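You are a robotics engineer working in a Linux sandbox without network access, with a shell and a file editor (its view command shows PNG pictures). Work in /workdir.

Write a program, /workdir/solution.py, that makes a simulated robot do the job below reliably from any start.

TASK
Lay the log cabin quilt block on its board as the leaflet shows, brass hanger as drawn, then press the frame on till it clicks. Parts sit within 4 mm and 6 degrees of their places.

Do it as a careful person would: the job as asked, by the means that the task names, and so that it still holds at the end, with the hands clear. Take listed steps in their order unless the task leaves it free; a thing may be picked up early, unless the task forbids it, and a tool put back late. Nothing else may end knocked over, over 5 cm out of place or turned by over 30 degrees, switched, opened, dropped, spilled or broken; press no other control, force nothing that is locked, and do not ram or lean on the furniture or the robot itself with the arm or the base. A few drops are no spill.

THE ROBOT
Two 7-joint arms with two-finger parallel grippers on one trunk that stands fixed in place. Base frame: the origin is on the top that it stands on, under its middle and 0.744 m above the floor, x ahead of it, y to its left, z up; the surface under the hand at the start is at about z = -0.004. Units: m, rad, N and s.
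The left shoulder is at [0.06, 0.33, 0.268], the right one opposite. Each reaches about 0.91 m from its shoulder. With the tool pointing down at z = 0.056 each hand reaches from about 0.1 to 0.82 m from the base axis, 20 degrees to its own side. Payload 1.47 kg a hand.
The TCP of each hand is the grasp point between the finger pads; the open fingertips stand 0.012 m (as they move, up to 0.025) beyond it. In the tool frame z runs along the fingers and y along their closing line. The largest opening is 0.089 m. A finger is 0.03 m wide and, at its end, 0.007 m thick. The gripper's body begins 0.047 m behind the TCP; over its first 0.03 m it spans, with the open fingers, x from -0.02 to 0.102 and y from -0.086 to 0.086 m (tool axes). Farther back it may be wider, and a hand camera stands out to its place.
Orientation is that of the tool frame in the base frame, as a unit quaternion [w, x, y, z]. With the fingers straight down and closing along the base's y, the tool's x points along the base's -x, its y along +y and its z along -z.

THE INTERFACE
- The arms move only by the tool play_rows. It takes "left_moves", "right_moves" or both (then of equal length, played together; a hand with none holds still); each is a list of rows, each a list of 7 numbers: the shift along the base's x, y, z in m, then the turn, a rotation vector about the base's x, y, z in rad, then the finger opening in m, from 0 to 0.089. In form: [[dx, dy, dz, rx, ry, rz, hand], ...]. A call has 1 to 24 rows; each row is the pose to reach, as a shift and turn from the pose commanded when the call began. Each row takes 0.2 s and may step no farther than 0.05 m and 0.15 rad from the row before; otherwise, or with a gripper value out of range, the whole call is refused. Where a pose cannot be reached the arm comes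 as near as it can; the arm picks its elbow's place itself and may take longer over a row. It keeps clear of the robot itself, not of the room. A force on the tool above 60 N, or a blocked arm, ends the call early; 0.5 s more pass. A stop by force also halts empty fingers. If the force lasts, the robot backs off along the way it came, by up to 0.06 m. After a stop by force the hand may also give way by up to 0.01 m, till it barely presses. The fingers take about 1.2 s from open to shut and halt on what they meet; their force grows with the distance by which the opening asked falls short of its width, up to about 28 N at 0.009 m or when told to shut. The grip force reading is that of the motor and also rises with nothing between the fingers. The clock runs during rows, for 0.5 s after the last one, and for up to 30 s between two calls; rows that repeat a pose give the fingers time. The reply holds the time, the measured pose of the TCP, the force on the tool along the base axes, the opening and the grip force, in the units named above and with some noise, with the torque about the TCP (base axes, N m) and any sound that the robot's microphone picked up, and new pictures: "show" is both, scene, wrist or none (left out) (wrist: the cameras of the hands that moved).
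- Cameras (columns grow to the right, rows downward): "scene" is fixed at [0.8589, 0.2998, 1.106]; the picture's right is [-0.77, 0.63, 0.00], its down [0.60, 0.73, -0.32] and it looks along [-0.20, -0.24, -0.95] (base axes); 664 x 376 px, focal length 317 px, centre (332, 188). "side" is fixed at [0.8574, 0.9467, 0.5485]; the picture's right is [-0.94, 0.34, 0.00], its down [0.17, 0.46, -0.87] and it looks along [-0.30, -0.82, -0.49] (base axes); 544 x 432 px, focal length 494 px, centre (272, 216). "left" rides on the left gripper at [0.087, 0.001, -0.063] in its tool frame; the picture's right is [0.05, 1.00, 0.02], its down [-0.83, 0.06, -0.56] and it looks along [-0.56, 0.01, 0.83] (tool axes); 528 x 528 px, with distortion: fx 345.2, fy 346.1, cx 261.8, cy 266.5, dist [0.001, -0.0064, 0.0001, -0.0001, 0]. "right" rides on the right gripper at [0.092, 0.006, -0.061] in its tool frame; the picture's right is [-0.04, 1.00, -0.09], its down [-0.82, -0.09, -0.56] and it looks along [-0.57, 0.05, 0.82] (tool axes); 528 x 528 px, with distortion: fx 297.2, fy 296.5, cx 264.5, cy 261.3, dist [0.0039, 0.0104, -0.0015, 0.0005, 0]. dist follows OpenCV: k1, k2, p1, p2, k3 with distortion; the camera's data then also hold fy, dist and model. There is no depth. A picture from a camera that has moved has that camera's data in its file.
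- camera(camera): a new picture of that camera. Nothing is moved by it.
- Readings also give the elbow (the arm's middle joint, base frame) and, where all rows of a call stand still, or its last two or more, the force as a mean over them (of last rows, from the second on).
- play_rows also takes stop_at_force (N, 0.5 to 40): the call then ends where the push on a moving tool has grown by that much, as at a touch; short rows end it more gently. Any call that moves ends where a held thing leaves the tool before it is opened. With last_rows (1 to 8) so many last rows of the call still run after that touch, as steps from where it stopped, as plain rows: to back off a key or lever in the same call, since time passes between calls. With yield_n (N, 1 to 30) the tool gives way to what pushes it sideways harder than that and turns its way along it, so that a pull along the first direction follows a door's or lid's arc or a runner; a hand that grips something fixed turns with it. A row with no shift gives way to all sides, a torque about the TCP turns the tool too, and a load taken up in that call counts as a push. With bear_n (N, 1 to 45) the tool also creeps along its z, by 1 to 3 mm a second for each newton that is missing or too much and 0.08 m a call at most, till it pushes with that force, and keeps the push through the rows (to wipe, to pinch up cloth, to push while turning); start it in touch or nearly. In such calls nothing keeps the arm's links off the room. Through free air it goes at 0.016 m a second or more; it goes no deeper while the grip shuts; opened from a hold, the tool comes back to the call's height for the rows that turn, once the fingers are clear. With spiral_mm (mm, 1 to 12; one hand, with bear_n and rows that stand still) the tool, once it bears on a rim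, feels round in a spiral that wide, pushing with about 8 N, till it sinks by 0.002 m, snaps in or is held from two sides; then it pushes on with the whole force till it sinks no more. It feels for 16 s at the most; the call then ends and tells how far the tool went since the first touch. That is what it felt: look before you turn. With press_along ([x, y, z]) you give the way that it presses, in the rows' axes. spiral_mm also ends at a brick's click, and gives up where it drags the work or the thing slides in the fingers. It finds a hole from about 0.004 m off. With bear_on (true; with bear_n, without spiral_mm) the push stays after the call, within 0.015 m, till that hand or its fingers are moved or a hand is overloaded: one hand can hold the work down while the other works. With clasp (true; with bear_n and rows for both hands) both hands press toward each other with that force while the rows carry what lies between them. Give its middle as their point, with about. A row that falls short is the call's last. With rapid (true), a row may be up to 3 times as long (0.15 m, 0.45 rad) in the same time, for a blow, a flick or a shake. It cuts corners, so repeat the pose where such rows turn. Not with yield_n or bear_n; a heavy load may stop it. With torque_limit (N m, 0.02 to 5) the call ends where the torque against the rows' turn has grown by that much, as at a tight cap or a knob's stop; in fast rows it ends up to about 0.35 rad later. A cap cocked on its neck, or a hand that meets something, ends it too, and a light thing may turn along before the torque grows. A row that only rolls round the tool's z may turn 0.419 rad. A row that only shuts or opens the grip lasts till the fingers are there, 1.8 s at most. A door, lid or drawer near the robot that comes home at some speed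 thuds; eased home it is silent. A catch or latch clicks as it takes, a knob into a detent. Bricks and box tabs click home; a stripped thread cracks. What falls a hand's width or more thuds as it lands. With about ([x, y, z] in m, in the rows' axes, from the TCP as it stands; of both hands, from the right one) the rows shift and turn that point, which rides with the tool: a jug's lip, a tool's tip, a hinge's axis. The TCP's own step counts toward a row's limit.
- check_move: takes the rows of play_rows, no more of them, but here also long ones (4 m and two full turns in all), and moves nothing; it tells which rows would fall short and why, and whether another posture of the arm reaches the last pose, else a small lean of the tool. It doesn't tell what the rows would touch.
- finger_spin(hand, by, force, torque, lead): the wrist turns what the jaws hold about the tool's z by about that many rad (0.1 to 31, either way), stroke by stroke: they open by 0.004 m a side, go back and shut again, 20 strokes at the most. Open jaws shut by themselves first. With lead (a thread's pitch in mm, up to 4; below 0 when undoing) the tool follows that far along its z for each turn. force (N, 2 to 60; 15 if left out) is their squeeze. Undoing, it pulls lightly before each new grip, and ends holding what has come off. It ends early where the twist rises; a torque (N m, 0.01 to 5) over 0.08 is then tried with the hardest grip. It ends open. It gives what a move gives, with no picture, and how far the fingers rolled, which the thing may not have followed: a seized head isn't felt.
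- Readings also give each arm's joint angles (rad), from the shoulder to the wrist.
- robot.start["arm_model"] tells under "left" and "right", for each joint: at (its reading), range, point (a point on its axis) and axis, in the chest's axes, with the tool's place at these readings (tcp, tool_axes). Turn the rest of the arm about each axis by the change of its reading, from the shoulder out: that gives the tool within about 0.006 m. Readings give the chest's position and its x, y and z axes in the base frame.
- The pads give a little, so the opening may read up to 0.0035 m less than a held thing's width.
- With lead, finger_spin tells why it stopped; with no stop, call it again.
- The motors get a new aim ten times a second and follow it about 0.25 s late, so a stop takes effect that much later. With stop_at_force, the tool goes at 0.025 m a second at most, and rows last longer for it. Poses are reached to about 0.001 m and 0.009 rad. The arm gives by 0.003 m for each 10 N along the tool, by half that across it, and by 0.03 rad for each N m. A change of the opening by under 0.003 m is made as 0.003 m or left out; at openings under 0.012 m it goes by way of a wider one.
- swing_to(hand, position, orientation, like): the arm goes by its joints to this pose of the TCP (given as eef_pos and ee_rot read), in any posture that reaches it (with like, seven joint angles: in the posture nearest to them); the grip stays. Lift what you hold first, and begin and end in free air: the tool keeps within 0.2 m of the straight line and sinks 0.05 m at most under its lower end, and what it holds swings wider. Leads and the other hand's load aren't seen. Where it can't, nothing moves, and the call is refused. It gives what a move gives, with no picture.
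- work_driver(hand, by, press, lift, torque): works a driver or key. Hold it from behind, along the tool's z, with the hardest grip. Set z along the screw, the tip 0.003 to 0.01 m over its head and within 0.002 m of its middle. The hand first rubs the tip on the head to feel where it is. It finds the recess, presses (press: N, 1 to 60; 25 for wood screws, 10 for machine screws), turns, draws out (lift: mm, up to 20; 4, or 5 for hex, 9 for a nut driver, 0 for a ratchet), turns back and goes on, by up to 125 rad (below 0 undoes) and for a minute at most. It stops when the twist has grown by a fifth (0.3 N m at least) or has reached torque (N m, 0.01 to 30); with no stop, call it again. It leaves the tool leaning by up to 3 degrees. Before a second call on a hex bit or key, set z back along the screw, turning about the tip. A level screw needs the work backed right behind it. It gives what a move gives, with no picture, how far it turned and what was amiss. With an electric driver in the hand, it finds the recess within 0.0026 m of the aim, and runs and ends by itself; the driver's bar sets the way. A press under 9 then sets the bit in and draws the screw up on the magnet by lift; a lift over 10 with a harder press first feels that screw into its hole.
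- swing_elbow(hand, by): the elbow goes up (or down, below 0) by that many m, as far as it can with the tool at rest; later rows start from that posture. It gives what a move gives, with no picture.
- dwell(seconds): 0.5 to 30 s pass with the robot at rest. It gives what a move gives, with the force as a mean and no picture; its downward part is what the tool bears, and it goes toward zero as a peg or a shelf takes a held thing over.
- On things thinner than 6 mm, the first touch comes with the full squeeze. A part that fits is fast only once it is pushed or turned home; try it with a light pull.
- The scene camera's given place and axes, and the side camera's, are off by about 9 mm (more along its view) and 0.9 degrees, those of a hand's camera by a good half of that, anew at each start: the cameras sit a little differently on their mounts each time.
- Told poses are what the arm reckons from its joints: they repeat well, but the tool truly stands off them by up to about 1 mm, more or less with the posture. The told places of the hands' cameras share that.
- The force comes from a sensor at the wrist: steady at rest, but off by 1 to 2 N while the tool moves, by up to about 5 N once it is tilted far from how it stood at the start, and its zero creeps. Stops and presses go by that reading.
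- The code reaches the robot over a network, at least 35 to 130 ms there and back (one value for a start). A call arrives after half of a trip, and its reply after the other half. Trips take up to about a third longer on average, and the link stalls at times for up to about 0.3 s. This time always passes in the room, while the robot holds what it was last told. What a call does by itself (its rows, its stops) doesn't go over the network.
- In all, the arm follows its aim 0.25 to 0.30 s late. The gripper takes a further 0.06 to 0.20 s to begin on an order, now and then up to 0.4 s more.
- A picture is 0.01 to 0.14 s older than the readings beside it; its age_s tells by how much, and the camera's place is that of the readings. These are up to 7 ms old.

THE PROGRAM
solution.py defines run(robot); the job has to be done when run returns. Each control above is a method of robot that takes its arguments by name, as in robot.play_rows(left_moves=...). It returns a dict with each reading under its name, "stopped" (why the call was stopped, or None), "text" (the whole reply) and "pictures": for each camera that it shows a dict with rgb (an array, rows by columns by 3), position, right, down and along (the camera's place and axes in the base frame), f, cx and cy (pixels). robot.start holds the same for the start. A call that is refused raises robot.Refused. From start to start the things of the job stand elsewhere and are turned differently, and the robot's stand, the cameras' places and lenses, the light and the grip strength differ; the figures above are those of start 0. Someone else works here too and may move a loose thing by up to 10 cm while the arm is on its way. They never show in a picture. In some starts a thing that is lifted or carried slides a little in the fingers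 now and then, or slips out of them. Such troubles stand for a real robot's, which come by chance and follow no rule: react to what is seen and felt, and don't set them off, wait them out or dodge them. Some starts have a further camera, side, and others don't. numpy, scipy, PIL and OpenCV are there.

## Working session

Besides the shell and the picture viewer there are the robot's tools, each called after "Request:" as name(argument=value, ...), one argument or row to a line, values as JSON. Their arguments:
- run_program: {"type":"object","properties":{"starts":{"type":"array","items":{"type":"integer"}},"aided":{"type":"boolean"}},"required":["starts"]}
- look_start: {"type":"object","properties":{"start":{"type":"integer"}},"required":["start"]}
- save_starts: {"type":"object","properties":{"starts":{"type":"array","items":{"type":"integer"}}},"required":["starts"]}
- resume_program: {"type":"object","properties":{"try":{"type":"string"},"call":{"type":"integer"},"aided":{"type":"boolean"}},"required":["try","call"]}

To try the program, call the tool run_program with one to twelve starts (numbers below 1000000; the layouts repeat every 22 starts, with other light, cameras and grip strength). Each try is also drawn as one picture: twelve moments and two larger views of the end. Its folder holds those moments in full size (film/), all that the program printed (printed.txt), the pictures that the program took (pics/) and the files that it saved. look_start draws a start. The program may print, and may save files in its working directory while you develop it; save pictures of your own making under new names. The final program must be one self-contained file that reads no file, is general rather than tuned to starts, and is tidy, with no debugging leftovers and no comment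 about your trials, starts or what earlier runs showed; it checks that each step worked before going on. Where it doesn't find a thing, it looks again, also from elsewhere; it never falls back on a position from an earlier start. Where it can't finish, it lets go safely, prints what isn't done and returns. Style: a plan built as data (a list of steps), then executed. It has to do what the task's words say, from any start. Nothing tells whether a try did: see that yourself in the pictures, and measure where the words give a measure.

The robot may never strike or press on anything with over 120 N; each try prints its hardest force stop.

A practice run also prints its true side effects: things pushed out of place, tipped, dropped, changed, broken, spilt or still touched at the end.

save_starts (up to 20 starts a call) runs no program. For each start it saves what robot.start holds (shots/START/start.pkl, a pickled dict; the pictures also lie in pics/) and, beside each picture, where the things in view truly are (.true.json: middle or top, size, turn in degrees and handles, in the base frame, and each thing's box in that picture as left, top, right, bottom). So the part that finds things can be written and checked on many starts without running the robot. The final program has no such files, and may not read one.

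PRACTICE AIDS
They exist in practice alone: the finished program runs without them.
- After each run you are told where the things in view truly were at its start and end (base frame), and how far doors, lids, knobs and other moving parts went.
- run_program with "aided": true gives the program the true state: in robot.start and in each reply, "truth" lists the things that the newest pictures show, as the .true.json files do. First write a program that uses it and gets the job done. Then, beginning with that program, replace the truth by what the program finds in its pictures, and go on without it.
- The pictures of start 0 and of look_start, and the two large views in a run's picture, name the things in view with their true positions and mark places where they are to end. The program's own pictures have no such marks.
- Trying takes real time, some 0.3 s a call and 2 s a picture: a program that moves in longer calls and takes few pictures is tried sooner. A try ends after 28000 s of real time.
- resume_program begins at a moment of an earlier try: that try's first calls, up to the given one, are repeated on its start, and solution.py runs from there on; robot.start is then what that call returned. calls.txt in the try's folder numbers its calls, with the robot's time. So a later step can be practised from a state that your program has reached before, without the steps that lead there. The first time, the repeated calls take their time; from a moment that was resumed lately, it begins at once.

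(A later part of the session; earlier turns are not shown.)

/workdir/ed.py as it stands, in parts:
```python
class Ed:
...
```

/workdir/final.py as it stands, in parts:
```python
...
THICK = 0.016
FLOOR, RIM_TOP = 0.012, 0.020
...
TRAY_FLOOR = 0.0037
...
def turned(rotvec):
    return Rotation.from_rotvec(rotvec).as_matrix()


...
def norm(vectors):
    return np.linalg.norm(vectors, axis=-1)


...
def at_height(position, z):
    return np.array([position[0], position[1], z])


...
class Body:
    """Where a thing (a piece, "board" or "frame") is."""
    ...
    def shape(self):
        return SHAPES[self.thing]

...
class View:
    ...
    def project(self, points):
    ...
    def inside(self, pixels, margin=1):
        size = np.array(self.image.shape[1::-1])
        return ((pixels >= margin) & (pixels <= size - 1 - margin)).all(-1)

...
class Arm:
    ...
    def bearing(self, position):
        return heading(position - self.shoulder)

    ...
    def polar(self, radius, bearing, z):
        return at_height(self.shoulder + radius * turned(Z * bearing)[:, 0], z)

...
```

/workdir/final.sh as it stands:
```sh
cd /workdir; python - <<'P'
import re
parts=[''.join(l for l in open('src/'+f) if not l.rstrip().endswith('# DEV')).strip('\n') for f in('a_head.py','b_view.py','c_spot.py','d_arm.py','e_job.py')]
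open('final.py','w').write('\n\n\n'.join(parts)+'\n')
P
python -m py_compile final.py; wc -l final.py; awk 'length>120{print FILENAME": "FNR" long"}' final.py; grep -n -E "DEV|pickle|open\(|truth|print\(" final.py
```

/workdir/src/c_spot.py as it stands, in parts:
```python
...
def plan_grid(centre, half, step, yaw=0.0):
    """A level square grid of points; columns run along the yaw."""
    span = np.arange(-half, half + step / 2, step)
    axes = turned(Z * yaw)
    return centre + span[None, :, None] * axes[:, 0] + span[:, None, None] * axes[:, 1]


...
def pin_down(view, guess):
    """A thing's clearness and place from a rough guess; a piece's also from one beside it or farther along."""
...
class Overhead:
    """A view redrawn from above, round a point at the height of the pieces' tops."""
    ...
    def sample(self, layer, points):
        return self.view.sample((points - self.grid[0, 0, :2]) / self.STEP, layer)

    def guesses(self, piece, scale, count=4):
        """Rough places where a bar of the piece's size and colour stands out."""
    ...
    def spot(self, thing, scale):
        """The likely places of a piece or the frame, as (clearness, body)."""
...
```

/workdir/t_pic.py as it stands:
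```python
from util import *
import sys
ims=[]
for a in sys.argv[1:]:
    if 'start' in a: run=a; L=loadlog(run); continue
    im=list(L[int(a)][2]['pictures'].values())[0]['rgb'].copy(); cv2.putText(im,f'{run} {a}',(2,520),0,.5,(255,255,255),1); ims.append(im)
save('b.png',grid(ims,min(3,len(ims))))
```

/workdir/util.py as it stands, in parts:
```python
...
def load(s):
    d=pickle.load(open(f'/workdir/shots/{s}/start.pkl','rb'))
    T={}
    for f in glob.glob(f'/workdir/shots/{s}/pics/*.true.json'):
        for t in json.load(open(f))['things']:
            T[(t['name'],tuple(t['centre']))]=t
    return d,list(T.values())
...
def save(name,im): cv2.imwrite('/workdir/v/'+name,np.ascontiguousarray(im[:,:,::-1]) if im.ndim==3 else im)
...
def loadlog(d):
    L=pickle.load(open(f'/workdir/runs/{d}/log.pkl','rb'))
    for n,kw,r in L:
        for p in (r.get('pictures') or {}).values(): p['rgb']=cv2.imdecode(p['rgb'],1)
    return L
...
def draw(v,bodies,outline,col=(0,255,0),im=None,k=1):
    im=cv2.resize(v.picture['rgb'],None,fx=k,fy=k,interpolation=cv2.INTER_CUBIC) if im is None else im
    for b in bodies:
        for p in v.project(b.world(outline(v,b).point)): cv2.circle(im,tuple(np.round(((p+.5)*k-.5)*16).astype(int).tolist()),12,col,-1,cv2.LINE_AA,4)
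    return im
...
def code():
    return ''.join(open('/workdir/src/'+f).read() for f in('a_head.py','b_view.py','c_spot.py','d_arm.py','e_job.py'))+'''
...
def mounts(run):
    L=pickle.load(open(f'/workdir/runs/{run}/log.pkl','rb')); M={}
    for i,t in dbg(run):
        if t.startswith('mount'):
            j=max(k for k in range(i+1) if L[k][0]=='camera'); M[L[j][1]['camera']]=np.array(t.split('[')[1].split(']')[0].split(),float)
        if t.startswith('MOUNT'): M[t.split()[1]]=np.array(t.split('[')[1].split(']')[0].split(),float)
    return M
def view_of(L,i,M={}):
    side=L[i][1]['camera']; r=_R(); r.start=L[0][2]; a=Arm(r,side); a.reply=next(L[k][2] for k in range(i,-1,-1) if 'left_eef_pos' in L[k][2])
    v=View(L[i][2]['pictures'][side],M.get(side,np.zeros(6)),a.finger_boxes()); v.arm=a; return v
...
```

```bash
cd /workdir && cp -r src src_039 && cat ed.py && python - <<'E'
from ed import Ed
e=Ed('c_spot.py')
e('''def spot_square(view, thing, centre, half, scale):
    """The likeliest place of the empty board or the frame around a point on its support, with a score."""''',
'''def spot_squares(view, thing, centre, half, scale):
    """The two likeliest places of the empty board or the frame around a point on its support, as (score, body)."""''')
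e('''    best = (-np.inf, None)
    for yaw in np.arange(0, np.pi / 2, np.pi / 48):
        grid = plan_grid(centre + Z * RIM_TOP, half + 0.13, step, yaw)
        pixels = view.project(grid)
        scores = (as_frame if thing == "frame" else as_board)(view.sample(pixels, tints))
        scores[(abs(grid - centre)[..., :2].max(-1) > half) | ~view.inside(pixels, 30)] = -np.inf
        k = np.unravel_index(scores.argmax(), scores.shape)
        if scores[k] > best[0]:
            best = float(scores[k]), Body(thing, grid[k] - Z * RIM_TOP, turned(Z * yaw), scale)
    return best
''','''    yaws = np.arange(0, np.pi / 2, np.pi / 48)
    grids = np.array([plan_grid(centre + Z * RIM_TOP, half + 0.13, step, yaw) for yaw in yaws])
    scores = np.zeros(grids.shape[:-1])
    for grid, score in zip(grids, scores):
        pixels = view.project(grid)
        score[:] = (as_frame if thing == "frame" else as_board)(view.sample(pixels, tints))
        score[(abs(grid - centre)[..., :2].max(-1) > half) | ~view.inside(pixels, 30)] = -np.inf
    for _ in range(2):
        k = np.unravel_index(scores.argmax(), scores.shape)
        yield float(scores[k]), Body(thing, grids[k] - Z * RIM_TOP, turned(Z * yaws[k[0]]), scale)
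        scores[norm(grids - grids[k]) < 0.15] = -np.inf


def spot_square(*arguments):
    return next(spot_squares(*arguments))
''')
e('''        if thing == "frame":
            score, body = spot_square(self.view, thing, self.centre - Z * THICK * scale, self.half, scale)
            if score < 0.2:
                return []
            share, body = pin_down(self.view, body)
            print("     square", round(score, 2), round(share, 2), body.position)  # DEV
            return [(np.sqrt(min(score, 1.0) * share), body)]
        return [pin_down(self.view, body) for body in self.guesses(thing, scale)]
''','''        if thing != "frame":
            return [pin_down(self.view, body) for body in self.guesses(thing, scale)]
        squares = spot_squares(self.view, thing, self.centre - Z * THICK * scale, self.half, scale)
        fits = [(score, *pin_down(self.view, body)) for score, body in squares if score > 0.2]
        print("     square", *[(round(score, 2), round(share, 2), body.position) for score, share, body in fits])  # DEV
        return [(np.sqrt(min(score, 1.0) * share), body) for score, share, body in fits]
''')
E
cat > t_fr.py <<'E'
from util import *
import time,sys
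exec(code())
run='039_start19'; L=loadlog(run); M=mounts(run)
for lo,hi in (0,30),(766,795),(833,859),(890,916),(962,988),(1030,1056):
    idx=[i for i in range(lo,hi+1) if L[i][0]=='camera'][-8:]
    print('survey',idx); t=time.time()
    for i in idx:
        v=view_of(L,i,M); a=v.arm
        Overhead(v,at_height(a.polar(.5,a.bearing(v.eye),0),.002+TRAY_FLOOR+THICK),.36).spot('frame',1.03)
    print(time.time()-t)
E
python t_fr.py | sed 's/np.float64//g; s/array//g' | cut -c1-150
```

```text
class Ed:
    def __init__(s,p): s.p='/workdir/src/'+p; s.s=open(s.p).read()
    def __call__(s,a,b):
        assert s.s.count(a)==1,(s.s.count(a),a)
        s.s=s.s.replace(a,b); open(s.p,'w').write(s.s); return s
    def between(s,a,b,new):
        i=s.s.index(a); j=s.s.index(b,i); s.s=s.s[:i]+new+s.s[j:]; open(s.p,'w').write(s.s); return s
survey [7, 10, 13, 16, 21, 24, 27, 30]
     square (0.33, 0.28, ([0.0482, 0.652 , 0.0069])) (0.25, 0.36, ([0.2427, 0.3553, 0.005 ]))
     square (0.37, 0.25, ([0.4073, 0.1556, 0.0065])) (0.27, 0.26, ([0.1715, 0.6425, 0.0095]))
     square (0.6, 0.42, ([0.3346, 0.1548, 0.0089])) (0.44, 0.39, ([0.3296, 0.5481, 0.0084]))
     square (0.67, 0.48, ([0.1675, 0.079 , 0.0001])) (0.45, 0.3, ([0.2487, 0.321 , 0.005 ]))
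     square (0.41, 0.3, ([ 0.0351, -0.51  ,  0.0055]))
     square (0.26, 0.35, ([ 0.4114, -0.1264,  0.0059])) (0.24, 0.39, ([ 0.2165, -0.5105,  0.0062]))
     square (0.5, 0.35, ([ 0.303 , -0.2224,  0.0067])) (0.23, 0.35, ([0.193 , 0.0139, 0.007 ]))
     square (0.46, 0.26, ([0.1473, 0.1858, 0.0104])) (0.27, 0.4, ([ 0.3351, -0.1965,  0.0079]))
7.484873294830322
survey [772, 775, 778, 781, 786, 789, 792, 795]
     square (0.32, 0.22, ([0.3869, 0.4647, 0.0099])) (0.27, 0.19, ([0.1583, 1.0239, 0.0094]))
     square (0.22, 0.28, ([0.1481, 0.4833, 0.0061]))
     square (0.6, 0.37, ([0.2951, 0.0631, 0.0068])) (0.38, 0.37, ([0.2563, 0.604 , 0.0086]))
     square (0.63, 0.34, ([0.1531, 0.1265, 0.0078])) (0.26, 0.41, ([ 0.3121, -0.2097,  0.0069]))
     square (0.35, 0.28, ([-0.0603, -0.4837,  0.0051]))
     square
     square (0.33, 0.1, ([ 0.2377, -0.6541,  0.0059])) (0.32, 0.59, ([ 0.3042, -0.2153,  0.0023]))
     square (0.5, 0.59, ([0.1545, 0.0759, 0.0047])) (0.41, 0.48, ([ 0.3897, -0.2792,  0.0038]))
7.616259574890137
survey [836, 839, 842, 845, 850, 853, 856, 859]
     square (0.29, 0.42, ([0.2623, 0.3609, 0.0071])) (0.26, 0.41, ([0.0873, 0.6538, 0.0109]))
     square (0.69, 0.29, ([0.302 , 0.075 , 0.0022])) (0.24, 0.3, ([0.2121, 0.643 , 0.0046]))
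     square (0.76, 0.36, ([0.175 , 0.1267, 0.0084])) (0.39, 0.29, ([0.3603, 0.4983, 0.0062]))
     square (0.76, 0.55, ([0.1735, 0.0717, 0.0095])) (0.6, 0.34, ([-0.0049,  0.1494,  0.0028]))
     square (0.22, 0.21, ([ 0.0773, -0.5358,  0.0068]))
     square (0.28, 0.5, ([ 0.3148, -0.0557,  0.0043])) (0.23, 0.39, ([ 0.3057, -0.2142, -0.0014]))
     square (0.36, 0.4, ([ 0.254 , -0.3064,  0.006 ])) (0.29, 0.35, ([ 0.2267, -0.4684,  0.0104]))
     square (0.29, 0.3, ([0.0119, 0.0418, 0.0046])) (0.28, 0.38, ([0.1691, 0.0983, 0.0043]))
7.80865216255188
survey [893, 896, 899, 902, 907, 910, 913, 916]
     square (0.26, 0.33, ([0.0863, 0.6544, 0.0083])) (0.21, 0.39, ([0.2567, 0.3564, 0.0046]))
     square (0.57, 0.49, ([0.3085, 0.0799, 0.0055])) (0.33, 0.29, ([0.2208, 0.6343, 0.008 ]))
     square (0.66, 0.53, ([0.1818, 0.1214, 0.0134])) (0.42, 0.39, ([0.3617, 0.4968, 0.0074]))
     square (0.79, 0.52, ([0.1755, 0.0687, 0.0128])) (0.56, 0.24, ([0.0028, 0.1439, 0.0075]))
     square
     square (0.37, 0.34, ([ 0.3147, -0.0623,  0.0075])) (0.27, 0.14, ([ 0.1998, -0.6662,  0.0054]))
     square (0.34, 0.49, ([ 0.2485, -0.3048,  0.0096])) (0.31, 0.34, ([ 0.242 , -0.4724,  0.0061]))
     square (0.29, 0.48, ([ 0.3015, -0.206 ,  0.0083])) (0.26, 0.34, ([0.0077, 0.0293, 0.0103]))
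7.432627201080322
survey [965, 968, 971, 974, 979, 982, 985, 988]
     square (0.31, 0.36, ([0.3774, 0.4819, 0.0083])) (0.25, 0.2, ([0.0032, 0.4734, 0.0046]))
     square (0.22, 0.45, ([0.1419, 0.5269, 0.0016]))
     square (0.6, 0.23, ([0.2955, 0.0587, 0.0041])) (0.38, 0.32, ([0.2547, 0.6112, 0.0086]))
     square (0.61, 0.41, ([0.152 , 0.1266, 0.0063])) (0.27, 0.41, ([ 0.3123, -0.2064,  0.0086]))
     square (0.34, 0.35, ([-0.0586, -0.4865,  0.0082]))
     square
     square (0.36, 0.24, ([ 0.2626, -0.6594,  0.0022])) (0.31, 0.55, ([ 0.3139, -0.2107,  0.004 ]))
     square (0.42, 0.61, ([ 0.1518,  0.0779, -0.0001])) (0.39, 0.41, ([ 0.3706, -0.2731,  0.0106]))
7.257933855056763
survey [1033, 1036, 1039, 1042, 1047, 1050, 1053, 1056]
     square (0.37, 0.4, ([0.2627, 0.3565, 0.0048])) (0.25, 0.35, ([0.076 , 0.492 , 0.0057]))
     square (0.34, 0.4, ([0.3826, 0.1448, 0.0098])) (0.33, 0.3, ([0.1984, 0.6478, 0.0052]))
     square (0.55, 0.36, ([0.1804, 0.1367, 0.0029])) (0.41, 0.26, ([0.3268, 0.5241, 0.0094]))
     square (0.78, 0.51, ([0.1729, 0.0733, 0.0075])) (0.42, 0.32, ([0.2359, 0.2967, 0.0041]))
     square (0.35, 0.28, ([ 0.0557, -0.5262,  0.007 ]))
     square (0.2, 0.05, ([ 0.1901, -0.686 ,  0.0082]))
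     square (0.35, 0.42, ([ 0.2555, -0.3073,  0.0066])) (0.31, 0.43, ([ 0.4052, -0.1501,  0.0096]))
     square (0.5, 0.51, ([ 0.3083, -0.2137,  0.0044])) (0.22, 0.4, ([0.1582, 0.1219, 0.0069]))
7.5157575607299805
```

```bash
cd /workdir && cat > t_fr.py <<'E'
from util import *
import time,sys
exec(code())
run='039_start19'; L=loadlog(run); M=mounts(run); ck=pickle.load(open(f'runs/{run}/ck113.pkl','rb')); print(ck['board'][1],ck['board'][3]); sc=ck['board'][3]; z=ck['board'][1][2]
for lo,hi in (0,30),(766,795),(833,859),(890,916),(962,988),(1030,1056):
    idx=[i for i in range(lo,hi+1) if L[i][0]=='camera'][-8:]
    print('survey',idx); t=time.time()
    for i in idx[2:4]+idx[6:]:
        v=view_of(L,i,M); a=v.arm
        Overhead(v,at_height(a.polar(.5,a.bearing(v.eye),0),z+TRAY_FLOOR+THICK*sc),.36).spot('frame',sc)
E
python t_fr.py | sed 's/np.float64//g; s/array//g' | cut -c1-150; python t_pic.py 039_start19 16 845 902 30 795 859
```

```text
[ 0.3011 -0.2095 -0.0031] 0.9402026091373175
survey [7, 10, 13, 16, 21, 24, 27, 30]
     square (0.57, 0.28, ([0.1977, 0.142 , 0.006 ])) (0.35, 0.37, ([0.3158, 0.5662, 0.0015]))
     square (1.02, 0.94, ([0.1593, 0.0862, 0.0017])) (0.33, 0.26, ([0.2589, 0.3185, 0.001 ]))
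     square (0.37, 0.5, ([ 0.3107, -0.2104,  0.0001])) (0.25, 0.45, ([ 0.2296, -0.4982, -0.0007]))
     square (0.42, 0.38, ([0.1914, 0.0913, 0.002 ])) (0.3, 0.41, ([ 0.3228, -0.1913,  0.0076]))
survey [772, 775, 778, 781, 786, 789, 792, 795]
     square (0.25, 0.18, ([0.2567, 0.617 , 0.0031])) (0.25, 0.29, ([0.2946, 0.0601, 0.0026]))
     square (0.72, 0.72, ([ 0.3075, -0.2135, -0.0107])) (0.72, 0.33, ([0.2022, 0.1208, 0.0027]))
     square (0.75, 0.75, ([ 0.3093, -0.2142, -0.0099])) (0.31, 0.07, ([ 0.2524, -0.6597,  0.0003]))
     square (0.66, 0.75, ([ 0.3072, -0.212 , -0.0106])) (0.32, 0.32, ([ 0.1895,  0.072 , -0.0014]))
survey [836, 839, 842, 845, 850, 853, 856, 859]
     square (0.66, 0.81, ([ 0.3174, -0.2068,  0.0061])) (0.53, 0.28, ([0.1958, 0.1337, 0.0036]))
     square (0.96, 0.67, ([ 0.3137, -0.2119,  0.0017])) (0.83, 0.97, ([0.1594, 0.0859, 0.0019]))
     square (0.79, 0.67, ([ 0.3078, -0.2122, -0.0109])) (0.36, 0.35, ([ 0.2274, -0.4922,  0.0016]))
     square (0.62, 0.32, ([0.1858, 0.0991, 0.0045])) (0.55, 0.68, ([ 0.3073, -0.2114, -0.0094]))
survey [893, 896, 899, 902, 907, 910, 913, 916]
     square (0.56, 0.81, ([ 0.3153, -0.2083,  0.0038])) (0.51, 0.28, ([0.1947, 0.1324, 0.002 ]))
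     square (1.06, 0.78, ([ 0.3069, -0.2135, -0.0127])) (0.84, 0.97, ([0.1596, 0.0859, 0.0018]))
     square (0.76, 0.7, ([ 0.308 , -0.2123, -0.011 ])) (0.34, 0.42, ([ 0.2267, -0.4944,  0.0008]))
     square (0.62, 0.23, ([0.1956, 0.1035, 0.0024])) (0.55, 0.66, ([ 0.3073, -0.2117, -0.0098]))
survey [965, 968, 971, 974, 979, 982, 985, 988]
     square (0.26, 0.36, ([ 0.2878,  0.056 , -0.0007])) (0.24, 0.29, ([0.2596, 0.6167, 0.0016]))
     square (0.74, 0.3, ([0.2029, 0.119 , 0.0039])) (0.71, 0.75, ([ 0.3074, -0.2135, -0.0107]))
     square (0.75, 0.62, ([ 0.3128, -0.214 , -0.0064])) (0.32, 0.29, ([ 0.2519, -0.6636, -0.0003]))
     square (0.71, 0.76, ([ 0.3074, -0.2123, -0.0111])) (0.26, 0.31, ([0.19  , 0.0687, 0.0022]))
survey [1033, 1036, 1039, 1042, 1047, 1050, 1053, 1056]
     square (0.63, 0.29, ([0.183 , 0.1417, 0.0016])) (0.32, 0.38, ([0.3234, 0.5438, 0.0051]))
     square (0.94, 0.69, ([ 0.3147, -0.2119,  0.0019])) (0.93, 0.96, ([0.1595, 0.0861, 0.0016]))
     square (0.87, 0.8, ([ 0.3083, -0.2126, -0.011 ])) (0.33, 0.39, ([ 0.2261, -0.4968, -0.0003]))
     square (0.8, 0.69, ([ 0.3073, -0.2122, -0.0105])) (0.54, 0.22, ([0.1913, 0.0755, 0.007 ]))
```

View /workdir/v/b.png

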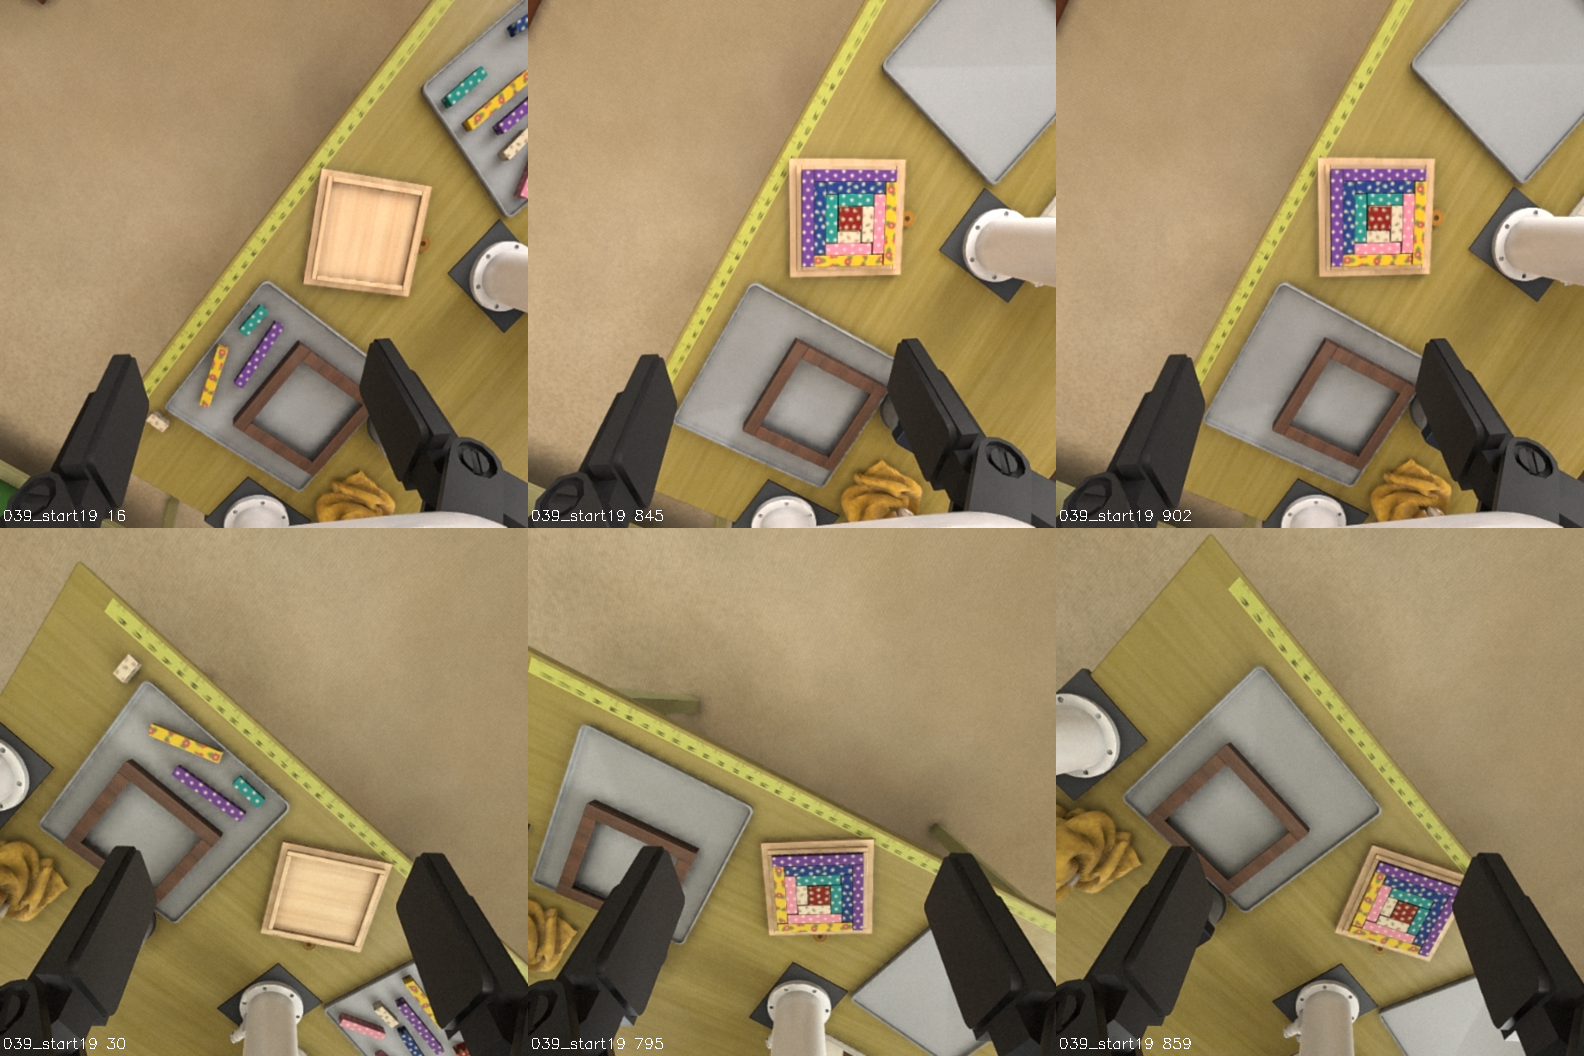

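```bash
cd /workdir && cat > t_fr2.py <<'E'
from util import *
import time,sys
exec(code())
run='039_start19'; L=loadlog(run); M=mounts(run); ck=pickle.load(open(f'runs/{run}/ck113.pkl','rb')); sc=ck['board'][3]; z=ck['board'][1][2]
print(M)
ims=[]
for i in 859,916,845:
    v=view_of(L,i,M); a=v.arm
    o=Overhead(v,at_height(a.polar(.5,a.bearing(v.eye),0),z+TRAY_FLOOR+THICK*sc),.36)
    s,b=[x for x in spot_squares(v,'frame',o.centre-Z*THICK*sc,.36,sc) if x[1].position[1]>0][0]
    q,c=pin_down(v,b)
    print(i,v.eye,o.centre,s,b.position,b.yaw,q,c.position,c.yaw)
    im=draw(v,[b],outline,(0,255,0)); im=draw(v,[c],outline,(255,0,0),im); ims.append(im)
save('b.png',grid(ims,3))
E
python t_fr2.py; cat src/b_view.py
```

```text
{'left': array([-0.0022,  0.0072, -0.0032,  0.0005,  0.0018, -0.0047]), 'right': array([-0.0054,  0.0006,  0.0047,  0.0029, -0.0046,  0.0021])}
859 [0.4045 0.139  0.4619] [0.3561 0.073  0.0157] 0.6228450238704681 [0.1829 0.0904 0.0006] 1.5053464798451093 0.3166885676741131 [0.1858 0.0991 0.0045] 1.4697653043091319
916 [0.4049 0.1377 0.4619] [0.3568 0.0725 0.0157] 0.6231972277164459 [0.1836 0.0899 0.0006] 1.5053464798451093 0.22663802363050486 [0.1956 0.1035 0.0024] 1.4733356233749166
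845 [ 0.4088 -0.1378  0.4784] [ 0.3589 -0.0709  0.0157] 0.8267805427312851 [0.1627 0.0868 0.0006] 0.1308996938995747 0.9684542586750788 [0.1594 0.0859 0.0019] 0.07551071975755139

# ---------------------------------------------------------------- pictures and edge fitting

class View:
    """A picture with its camera's pose, corrected by the mount's error (turn, then shift)."""

    def __init__(self, picture, mount=np.zeros(6), screens=()):
        self.picture = picture
        self.image = picture["rgb"].astype(np.float32)
        self.screens = list(screens)
        self.remount(mount)

    def remount(self, mount):
        told = np.array([self.picture[key] for key in ("right", "down", "along")]).T
        told = turned(rotvec(told))
        self.eye = self.picture["position"] + told @ mount[3:]
        self.axes = told @ turned(mount[:3])

    def project(self, points):
        lens = self.picture
        seen = (points - self.eye) @ self.axes
        depth = np.maximum(seen[..., 2], 0.2 * norm(seen) + 1e-6)
        x, y = seen[..., 0] / depth, seen[..., 1] / depth
        k1, k2, p1, p2, k3 = lens.get("dist", np.zeros(5))
        r2 = x * x + y * y
        gain = 1 + r2 * (k1 + np.minimum(r2, 2) * (k2 + np.minimum(r2, 2) * k3))
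        u = x * gain + 2 * p1 * x * y + p2 * (r2 + 2 * x * x)
        v = y * gain + 2 * p2 * x * y + p1 * (r2 + 2 * y * y)
        return np.stack([lens["f"] * u + lens["cx"], lens.get("fy", lens["f"]) * v + lens["cy"]], -1)

    def inside(self, pixels, margin=1):
        size = np.array(self.image.shape[1::-1])
        return ((pixels >= margin) & (pixels <= size - 1 - margin)).all(-1)

    def sees(self, points, screens=(), margin=1):
        shown = self.inside(self.project(points), margin)
        return shown & ~hidden(self.eye, points, [*self.screens, *screens])

    def sample(self, pixels, image=None):
        image = self.image if image is None else image
        grid = pixels.astype(np.float32).reshape(len(pixels), -1, 2)
        values = cv2.remap(image, grid, None, cv2.INTER_LINEAR, borderMode=cv2.BORDER_REPLICATE)
        return values.reshape(*pixels.shape[:-1], -1)


Outline = namedtuple("Outline", "point along normal kind")
TOP_EDGE, CREASE, FLANK_EDGE = range(3)
Marks = namedtuple("Marks", "point normal pixel rows outline")
PALE = np.array([0.2, 0.3, 0.5], np.float32)

# How freely refine() may shift, turn and rescale a body.
ANYHOW = (0.01, 0.01, 0.01, 0.02, 0.02, 0.03, 0)
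LYING = (0.005, 0.005, 0.003, 0, 0, 0.05, 0)
LEVEL = (0.005, 0.005, 0, 0, 0, 0.03, 0)
IN_GRIP = (0.002, 0.001, 0.0005, 0, 0.01, 0.005, 0)


def outline(view, body, screens=()):
    """The edge samples of a body that the view shows, with their normals in the picture."""
    shape = body.shape
    sight = body.local(view.eye) - shape.point
    a, b = (sight * shape.first).sum(1), (sight * shape.second).sum(1)
    slant = np.arctan2(b, a)
    crease = (a > 0) & (b > 0)
    round_by = np.where(crease, np.minimum(slant, 0.6), np.where(a > 0, -slant, np.pi - slant))
    point = shape.point + shape.radius[:, None] * (
        shape.first * (np.sin(round_by) - 1)[:, None] + shape.second * (np.cos(round_by) - 1)[:, None])
    keep = ((a > 0) | (b > 0)) & view.sees(body.world(point), [*screens, *body.boxes(-0.0015)], 4)
    point, along = point[keep], shape.along[keep]
    inward = -np.where((a > 0)[:, None], shape.second, shape.first)[keep]
    here, ahead, within = (view.project(body.world(point + 0.001 * step)) for step in (0, along, inward))
    normal = unit((ahead - here)[:, ::-1] * [1, -1])
    normal *= np.sign((normal * (within - here)).sum(1))[:, None]
    kind = np.where(crease, CREASE, np.where((a > 0) & (shape.first[:, 2] > 0), TOP_EDGE, FLANK_EDGE))
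    return Outline(point, along, normal, kind[keep])


def tint(rgb):
    """Redness, blueness and brightness, on a log scale."""
    return np.log(rgb + 15) @ np.array([[1, 0, 1 / 3], [-1, -1, 1 / 3], [0, 1, 1 / 3]], np.float32)


def tint_misfit(piece, tints):
    fabric = FABRICS[piece.colour]
    return norm((tints - fabric.tint) / fabric.spread)


def top_grid(half, margin):
    """Points over a box's top and a margin round it."""
    return np.array(list(product(*(np.arange(-h - margin, h + margin, 0.0015) for h in half[:2]), half[2:])))


def top_pixels(view, body, margin=0.002):
    """Pixels over a body's top, as far as the view shows it."""
    points = body.world(np.concatenate([centre + top_grid(half, -margin) for centre, half in body.shape.boxes]))
    shown = view.sees(points)
    return view.project(points[shown] if shown.sum() > 8 else points)


def top_tints(view, body):
    return tint(view.sample(top_pixels(view, body)))


def edge_layers(view, body, blur):
    """For each kind of edge, an image that rises across it toward the body's inside."""
    image = cv2.GaussianBlur(view.image, (0, 0), blur)
    if body.thing == "board":
        return np.dstack([np.log(image @ PALE + 15) / 0.08] * 3)
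    tints = tint(image)
    top = top_tints(view, body)
    if body.thing != "frame":
        top = top[np.argsort(tint_misfit(body.thing, top))[:2 * len(top) // 3]]
    apart = tints - np.median(top, 0)
    layers = np.dstack([-norm(apart * [1, 1, 0.5]), -0.4 * tints[..., 2], -norm(apart[..., :2])]) / 0.15
    dot = 2 * round(0.004 * view.picture["f"] / norm(body.position - view.eye)) + 1
    filled = cv2.morphologyEx(layers.astype(np.float32), cv2.MORPH_CLOSE,
                              cv2.getStructuringElement(cv2.MORPH_ELLIPSE, (dot, dot)))
    return filled * np.float32([1, -1, 1])


def search(view, body, shift, turn, grow=0.0, steps=7, screens=()):
    """The body with the level shift, turn and scale that best lay its outline on the picture's edges."""
    edge = outline(view, body, screens)
    if len(edge.point) < 6:
        return body
    arms = body.world(edge.point) - body.position
    blur = max(0.7, 0.5 * shift / steps * view.picture["f"] / norm(body.position - view.eye))
    layers = edge_layers(view, body, blur)
    span = np.linspace(-shift, shift, 2 * steps + 1)
    shifts = np.array(list(product(span, span, [0])))
    lever = norm(arms).max() * steps / shift / 1.5
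    best = (-np.inf, body)
    for angle, gain in product(*(np.linspace(-r, r, 2 * int(np.ceil(r * lever)) + 1) for r in (turn, grow))):
        spin = turned(Z * angle)
        pixels = view.project(body.position + shifts[:, None] + (1 + gain) * arms @ spin.T)
        step = view.sample(pixels + blur * edge.normal, layers) - view.sample(pixels - blur * edge.normal, layers)
        scores = np.tanh(step[:, np.arange(len(arms)), edge.kind]).sum(1)
        k = scores.argmax()
        if scores[k] > best[0]:
            best = scores[k], Body(body.thing, body.position + shifts[k], spin @ body.axes, body.scale * (1 + gain))
    return best[1]


def find_marks(view, body, reach, screens=()):
    """For each outline sample, the picture's edge within so many pixels of it."""
    edge = outline(view, body, screens)
    if not len(edge.point):
        return Marks(edge.point, edge.normal, edge.normal, edge.kind, edge)
    run = np.linspace(-0.003, 0.003, 7)[None, :, None] * edge.along[:, None]
    pixels = view.project(body.world(edge.point[:, None] + run))
    offsets = np.arange(-reach - 2, reach + 2.01, 0.25)
    profile = view.sample(pixels[:, :, None] + offsets[:, None] * edge.normal[:, None, None]).mean(1)
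    slope = 4 * gaussian_filter1d(profile, 2.5, axis=1, order=1)[:, 8:-8]
    by_light = (edge.kind == CREASE) | (body.thing == "board")
    strength = np.where(by_light[:, None], slope @ PALE, norm(slope))
    peaks = np.pad((strength[:, 1:-1] >= np.maximum(strength[:, :-2], strength[:, 2:])) * strength[:, 1:-1],
                   ((0, 0), (1, 1)))
    # A print has edges too, so a silhouette is the outermost of the strong ones.
    k = np.where(by_light, peaks.argmax(1), (peaks > 0.5 * peaks.max(1, keepdims=True)).argmax(1))
    rows = np.flatnonzero(peaks.max(1) > 2)
    before, peak, after = (strength[rows, k[rows] + d] for d in (-1, 0, 1))
    at = offsets[8 + k[rows]] + 0.125 * (after - before) / (2 * peak - before - after + 1e-6)
    normal = edge.normal[rows]
    return Marks(edge.point[rows], normal, pixels[rows, 3] + at[:, None] * normal, rows, edge)


def misses(view, body, marks):
    return ((view.project(body.world(marks.point)) - marks.pixel) * marks.normal).sum(1)


def softened(pixels):
    """Residuals whose squares grow only slowly for outliers."""
    return np.sign(pixels) * np.sqrt(np.log1p((pixels / 0.5) ** 2))


def refine(view, body, freedom, reaches=(3, 2), screens=()):
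    """Fit a body to the picture's edges; freedom is the expected spread of its seven numbers.

    Returns the body and the share of its outline that lies on edges (lengthwise or crosswise, the lesser)."""
    free = np.flatnonzero(freedom)
    spread = np.eye(7)[:, free] * np.asarray(freedom)[free]
    change = np.zeros(len(free))
    for reach in reaches:
        marks = find_marks(view, body.nudged(spread @ change), reach, screens)
        if len(marks.point) < 5:
            return body, 0.0
        change = least_squares(
            lambda c: np.r_[softened(misses(view, body.nudged(spread @ c), marks)), c], change).x
    body = body.nudged(spread @ change)
    runs = abs(marks.outline.along[:, :2])
    hits = runs[marks.rows[abs(misses(view, body, marks)) < 1.3]]
    return body, float(min((hits.sum(0) + 0.1) / (runs.sum(0) + 0.1)))


def slip(before, after, body):
    """By how many pixels a held body's print has moved between two views of its hand's camera."""
    old, new = (cv2.GaussianBlur(tints, (0, 0), 1.5) - cv2.GaussianBlur(tints, (0, 0), 3.5)
                for tints in (tint(before.image), tint(after.image)))
    pixels, shifts = top_pixels(before, body, 0.004), np.array(list(product(range(-4, 5), range(-20, 21))))
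    pattern, found = before.sample(pixels, old), after.sample(pixels + shifts[:, None], new)
    match = unit(found.reshape(len(shifts), -1)) @ unit((pattern - pattern.mean(0)).ravel())
    print("     slip", shifts[match.argmax()], match.max().round(2), match[len(match) // 2].round(2))  # DEV
    doubt = max(0.05, 0.7 - match.max())
    return norm(shifts[match >= match.max() - doubt]).min()


def calibrate(views, boards, height):
    """The error of a camera's mount and the board's place, from its fits in several views."""
    marks = [find_marks(view, board, 2) for view, board in zip(views, boards)]
    start = Body("board", at_height(boards[0].position, height), turned(Z * boards[0].yaw), boards[0].scale)
    quarters = [turned(Z * (board.yaw - start.yaw - wrap(board.yaw - start.yaw, np.pi / 2))) for board in boards]
    marks = [m._replace(point=m.point @ quarter.T) for m, quarter in zip(marks, quarters)]

    def board_of(numbers):
        return start.nudged(np.r_[numbers[6:8], 0, 0, 0, numbers[8:]])

    def errors(numbers):
        for view in views:
            view.remount(numbers[:6])
        return np.concatenate([misses(view, board_of(numbers), m) for view, m in zip(views, marks)])

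    rough = least_squares(lambda n: np.r_[errors(n), n / 0.02], np.zeros(10), x_scale=0.01).x
    fine = least_squares(lambda n: np.r_[softened(errors(n)), n / 0.02], rough, x_scale=0.01).x
    return fine[:6], board_of(fine), float(np.median(abs(errors(fine))))
```

View /workdir/v/b.png

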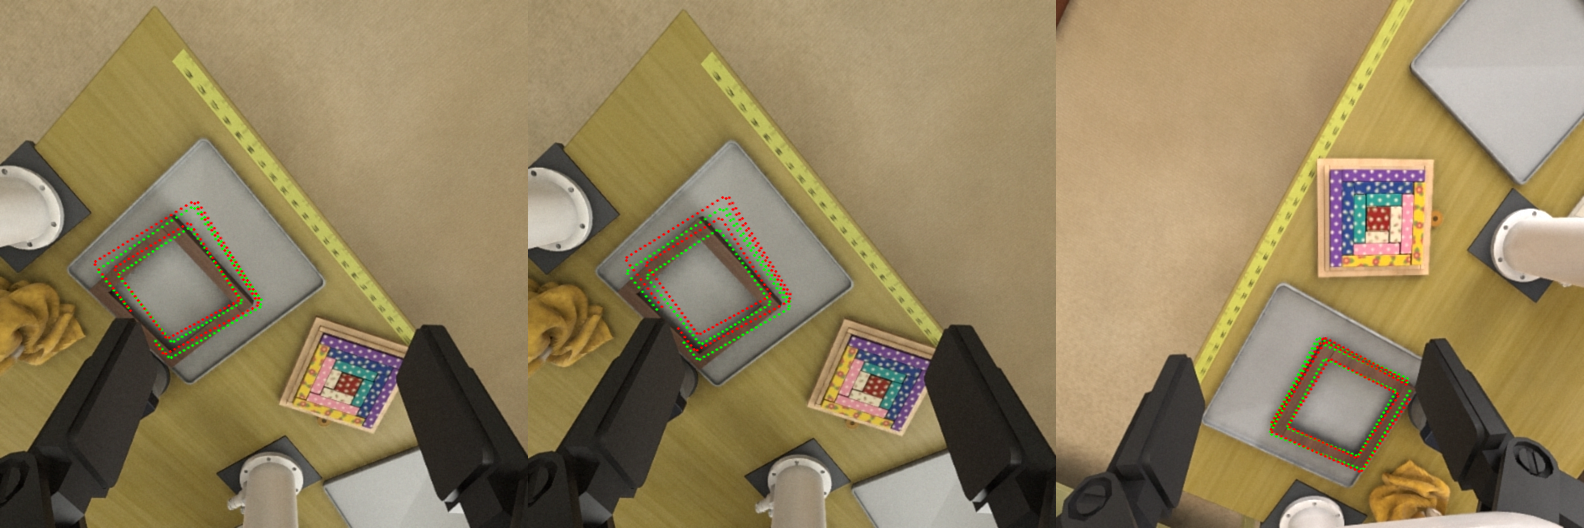

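```bash
cd /workdir && sed -n 1,75p src/a_head.py; cat t_sv.py; ls sv | head -50; cat > t_fr3.py <<'E'
from util import *
exec(code().replace("    for _ in range(2):\n        k = np.unravel","    globals().update(S=scores.copy(),G=grids)\n    for _ in range(2):\n        k = np.unravel"))
run='039_start19'; L=loadlog(run); M=mounts(run); ck=pickle.load(open(f'runs/{run}/ck113.pkl','rb')); sc=ck['board'][3]; z=ck['board'][1][2]
v=view_of(L,859,M); a=v.arm
o=Overhead(v,at_height(a.polar(.5,a.bearing(v.eye),0),z+TRAY_FLOOR+THICK*sc),.36)
list(spot_squares(v,'frame',o.centre-Z*THICK*sc,.36,sc))
for y in 23,0,1,2:
    print(y,np.array([S[y].ravel()[norm((G[y]-[x,.088,0])[...,:2]).argmin()] for x in np.arange(.147,.195,.004)]).round(2))
E
python t_fr3.py
```

```text
"""Lay the log cabin quilt block on its board and press the frame on."""
from collections import namedtuple
from dataclasses import dataclass, replace
from itertools import islice, product

import cv2
import numpy as np
from scipy.ndimage import gaussian_filter1d
from scipy.optimize import least_squares
from scipy.spatial import Delaunay
from scipy.spatial.distance import cdist
from scipy.spatial.transform import Rotation

# Nominal sizes in m; the set's common scale is measured on the board.
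CELL = 0.020
PLAY = 0.0004
THICK = 0.016
FLOOR, RIM_TOP = 0.012, 0.020
POCKET, RIM_OUT, PLATE = 0.0807, 0.0887, 0.100
WINDOW, BAR, FRAME_TOP = 0.076, 0.088, 0.0224
HANGER_AT, HANGER_RADII = (0.0, 0.111, 0.003), (0.013, 0.005)
TRAY_FLOOR = 0.0037
SCALES = (0.9, 1.0, 1.1)

# The leaflet's block, in cells from the board's middle: x to the right, y toward the hanger.
# "out" points from a piece to the wall or neighbour that it lies against.
Piece = namedtuple("Piece", "colour length width x y out")
BOTTOM, LEFT, TOP, RIGHT, MIDDLE = (0, -1, 0), (-1, 0, 0), (0, 1, 0), (1, 0, 0), (0, 0, 0)
PIECES = [
    Piece("purple", 8, 1, 0.0, -3.5, BOTTOM),
    Piece("purple", 7, 1, -3.5, 0.5, LEFT),
    Piece("yellow", 7, 1, 0.5, 3.5, TOP),
    Piece("yellow", 6, 1, 3.5, 0.0, RIGHT),
    Piece("blue", 6, 1, 0.0, -2.5, BOTTOM),
    Piece("blue", 5, 1, -2.5, 0.5, LEFT),
    Piece("pink", 5, 1, 0.5, 2.5, TOP),
    Piece("pink", 4, 1, 2.5, 0.0, RIGHT),
    Piece("teal", 4, 1, 0.0, -1.5, BOTTOM),
    Piece("teal", 3, 1, -1.5, 0.5, LEFT),
    Piece("cream", 3, 1, 0.5, 1.5, TOP),
    Piece("cream", 2, 1, 1.5, 0.0, RIGHT),
    Piece("red", 2, 2, 0.0, 0.0, MIDDLE),
]

# Each fabric's mean tint (see tint()), how far light and cameras spread it, and how its print varies it.
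Fabric = namedtuple("Fabric", "tint spread print")
FABRICS = {
    "purple": Fabric((0.30, 0.44, 4.93), (0.07, 0.09, 0.20), (0.09, 0.16, 0.16)),
    "yellow": Fabric((0.20, -0.78, 5.01), (0.07, 0.15, 0.20), (0.11, 0.27, 0.08)),
    "blue": Fabric((-0.15, 0.31, 4.70), (0.08, 0.08, 0.20), (0.10, 0.18, 0.25)),
    "pink": Fabric((0.37, 0.07, 5.28), (0.08, 0.07, 0.18), (0.07, 0.03, 0.05)),
    "teal": Fabric((-0.58, -0.05, 4.91), (0.13, 0.07, 0.20), (0.24, 0.01, 0.17)),
    "cream": Fabric((0.08, -0.16, 5.33), (0.06, 0.07, 0.15), (0.03, 0.02, 0.08)),
    "red": Fabric((0.64, -0.11, 4.72), (0.10, 0.09, 0.18), (0.26, 0.06, 0.26)),
}
WALNUT = (0.25, -0.22, 4.55)

X, Y, Z = np.eye(3)


# ---------------------------------------------------------------- geometry

def turned(rotvec):
    return Rotation.from_rotvec(rotvec).as_matrix()


def rotvec(matrix):
    return Rotation.from_matrix(matrix).as_rotvec()


def wrap(angle, period=2 * np.pi):
    return (angle + period / 2) % period - period / 2


def norm(vectors):
import sys,json,glob,numpy as np,cv2
from PIL import Image
import final as S
def load(p):
    d=json.load(open(p[:-4]+'.json')); d={k:(np.array(v) if isinstance(v,list) else v) for k,v in d.items()}; d['rgb']=np.array(Image.open(p).convert('RGB')); return d
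if __name__=='__main__':
    run=sys.argv[1]; ps=sorted(glob.glob(f'runs/{run}/pics/*.png'))[4:10]
    ims=[]
    for p in ps:
        v=S.View(load(p)); sh=np.array([.06,.33 if 'left' in p else -.33,0]); b=S.heading(v.eye-sh)
        c=sh+0.5*np.array([np.cos(b),np.sin(b),0]); c[2]=0.02
        o=S.Overhead(v,c,.36); im=v.picture['rgb'].copy()
        for sc,body in o.spot(S.PIECES[11],float(sys.argv[2])):
            print(p[-13:],round(sc,2),body.position.round(3))
            u=v.project(body.position).astype(int); cv2.circle(im,tuple(map(int,u)),18,(255,0,0),1); cv2.putText(im,f'{sc:.2f}',(int(u[0])+18,int(u[1])),0,.5,(255,0,0),1)
        ims.append(im)
    Image.fromarray(np.vstack([np.hstack(ims[:3]),np.hstack(ims[3:])])).save('v/a.png')
0.pkl
1.pkl
10.pkl
104.pkl
107.pkl
109.pkl
11.pkl
12.pkl
13.pkl
14.pkl
15.pkl
16.pkl
17.pkl
18.pkl
19.pkl
2.pkl
20.pkl
21.pkl
22.pkl
23.pkl
24.pkl
25.pkl
26.pkl
27.pkl
28.pkl
29.pkl
31.pkl
32.pkl
33.pkl
34.pkl
35.pkl
36.pkl
37.pkl
38.pkl
39.pkl
4.pkl
40.pkl
41.pkl
42.pkl
43.pkl
44.pkl
45.pkl
46.pkl
47.pkl
48.pkl
49.pkl
5.pkl
50.pkl
51.pkl
52.pkl
23 [0.06 0.02 0.02 0.17 0.28 0.27 0.18 0.21 0.45 0.54 0.38 0.18 0.02]
0 [0.16 0.11 0.14 0.3  0.45 0.51 0.33 0.35 0.43 0.52 0.37 0.18 0.04]
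1 [ 0.16  0.21  0.33  0.43  0.61  0.49  0.37  0.47  0.52  0.38  0.22  0.07 -0.04]
2 [ 0.03  0.13  0.29  0.35  0.4   0.45  0.31  0.39  0.44  0.46  0.31  0.14 -0.02]
```

```bash
cd /workdir && sh final.sh && cp final.py solution.py && python -c "import solution" && python -m pyflakes solution.py 2>&1 | head; grep -nE "truth|DEV|open\(|pickle" solution.py; awk 'length>120' solution.py | wc -l
```

```text
1654 final.py
1643:            print(f"Couldn't {step.what} yet: {trouble}")
1652:            print("Not done: " + "; ".join(left.what for left in PLAN[done:]))
1654:    print("The block is laid and the frame has clicked on.")
python3.13: No module named pyflakes
0
```

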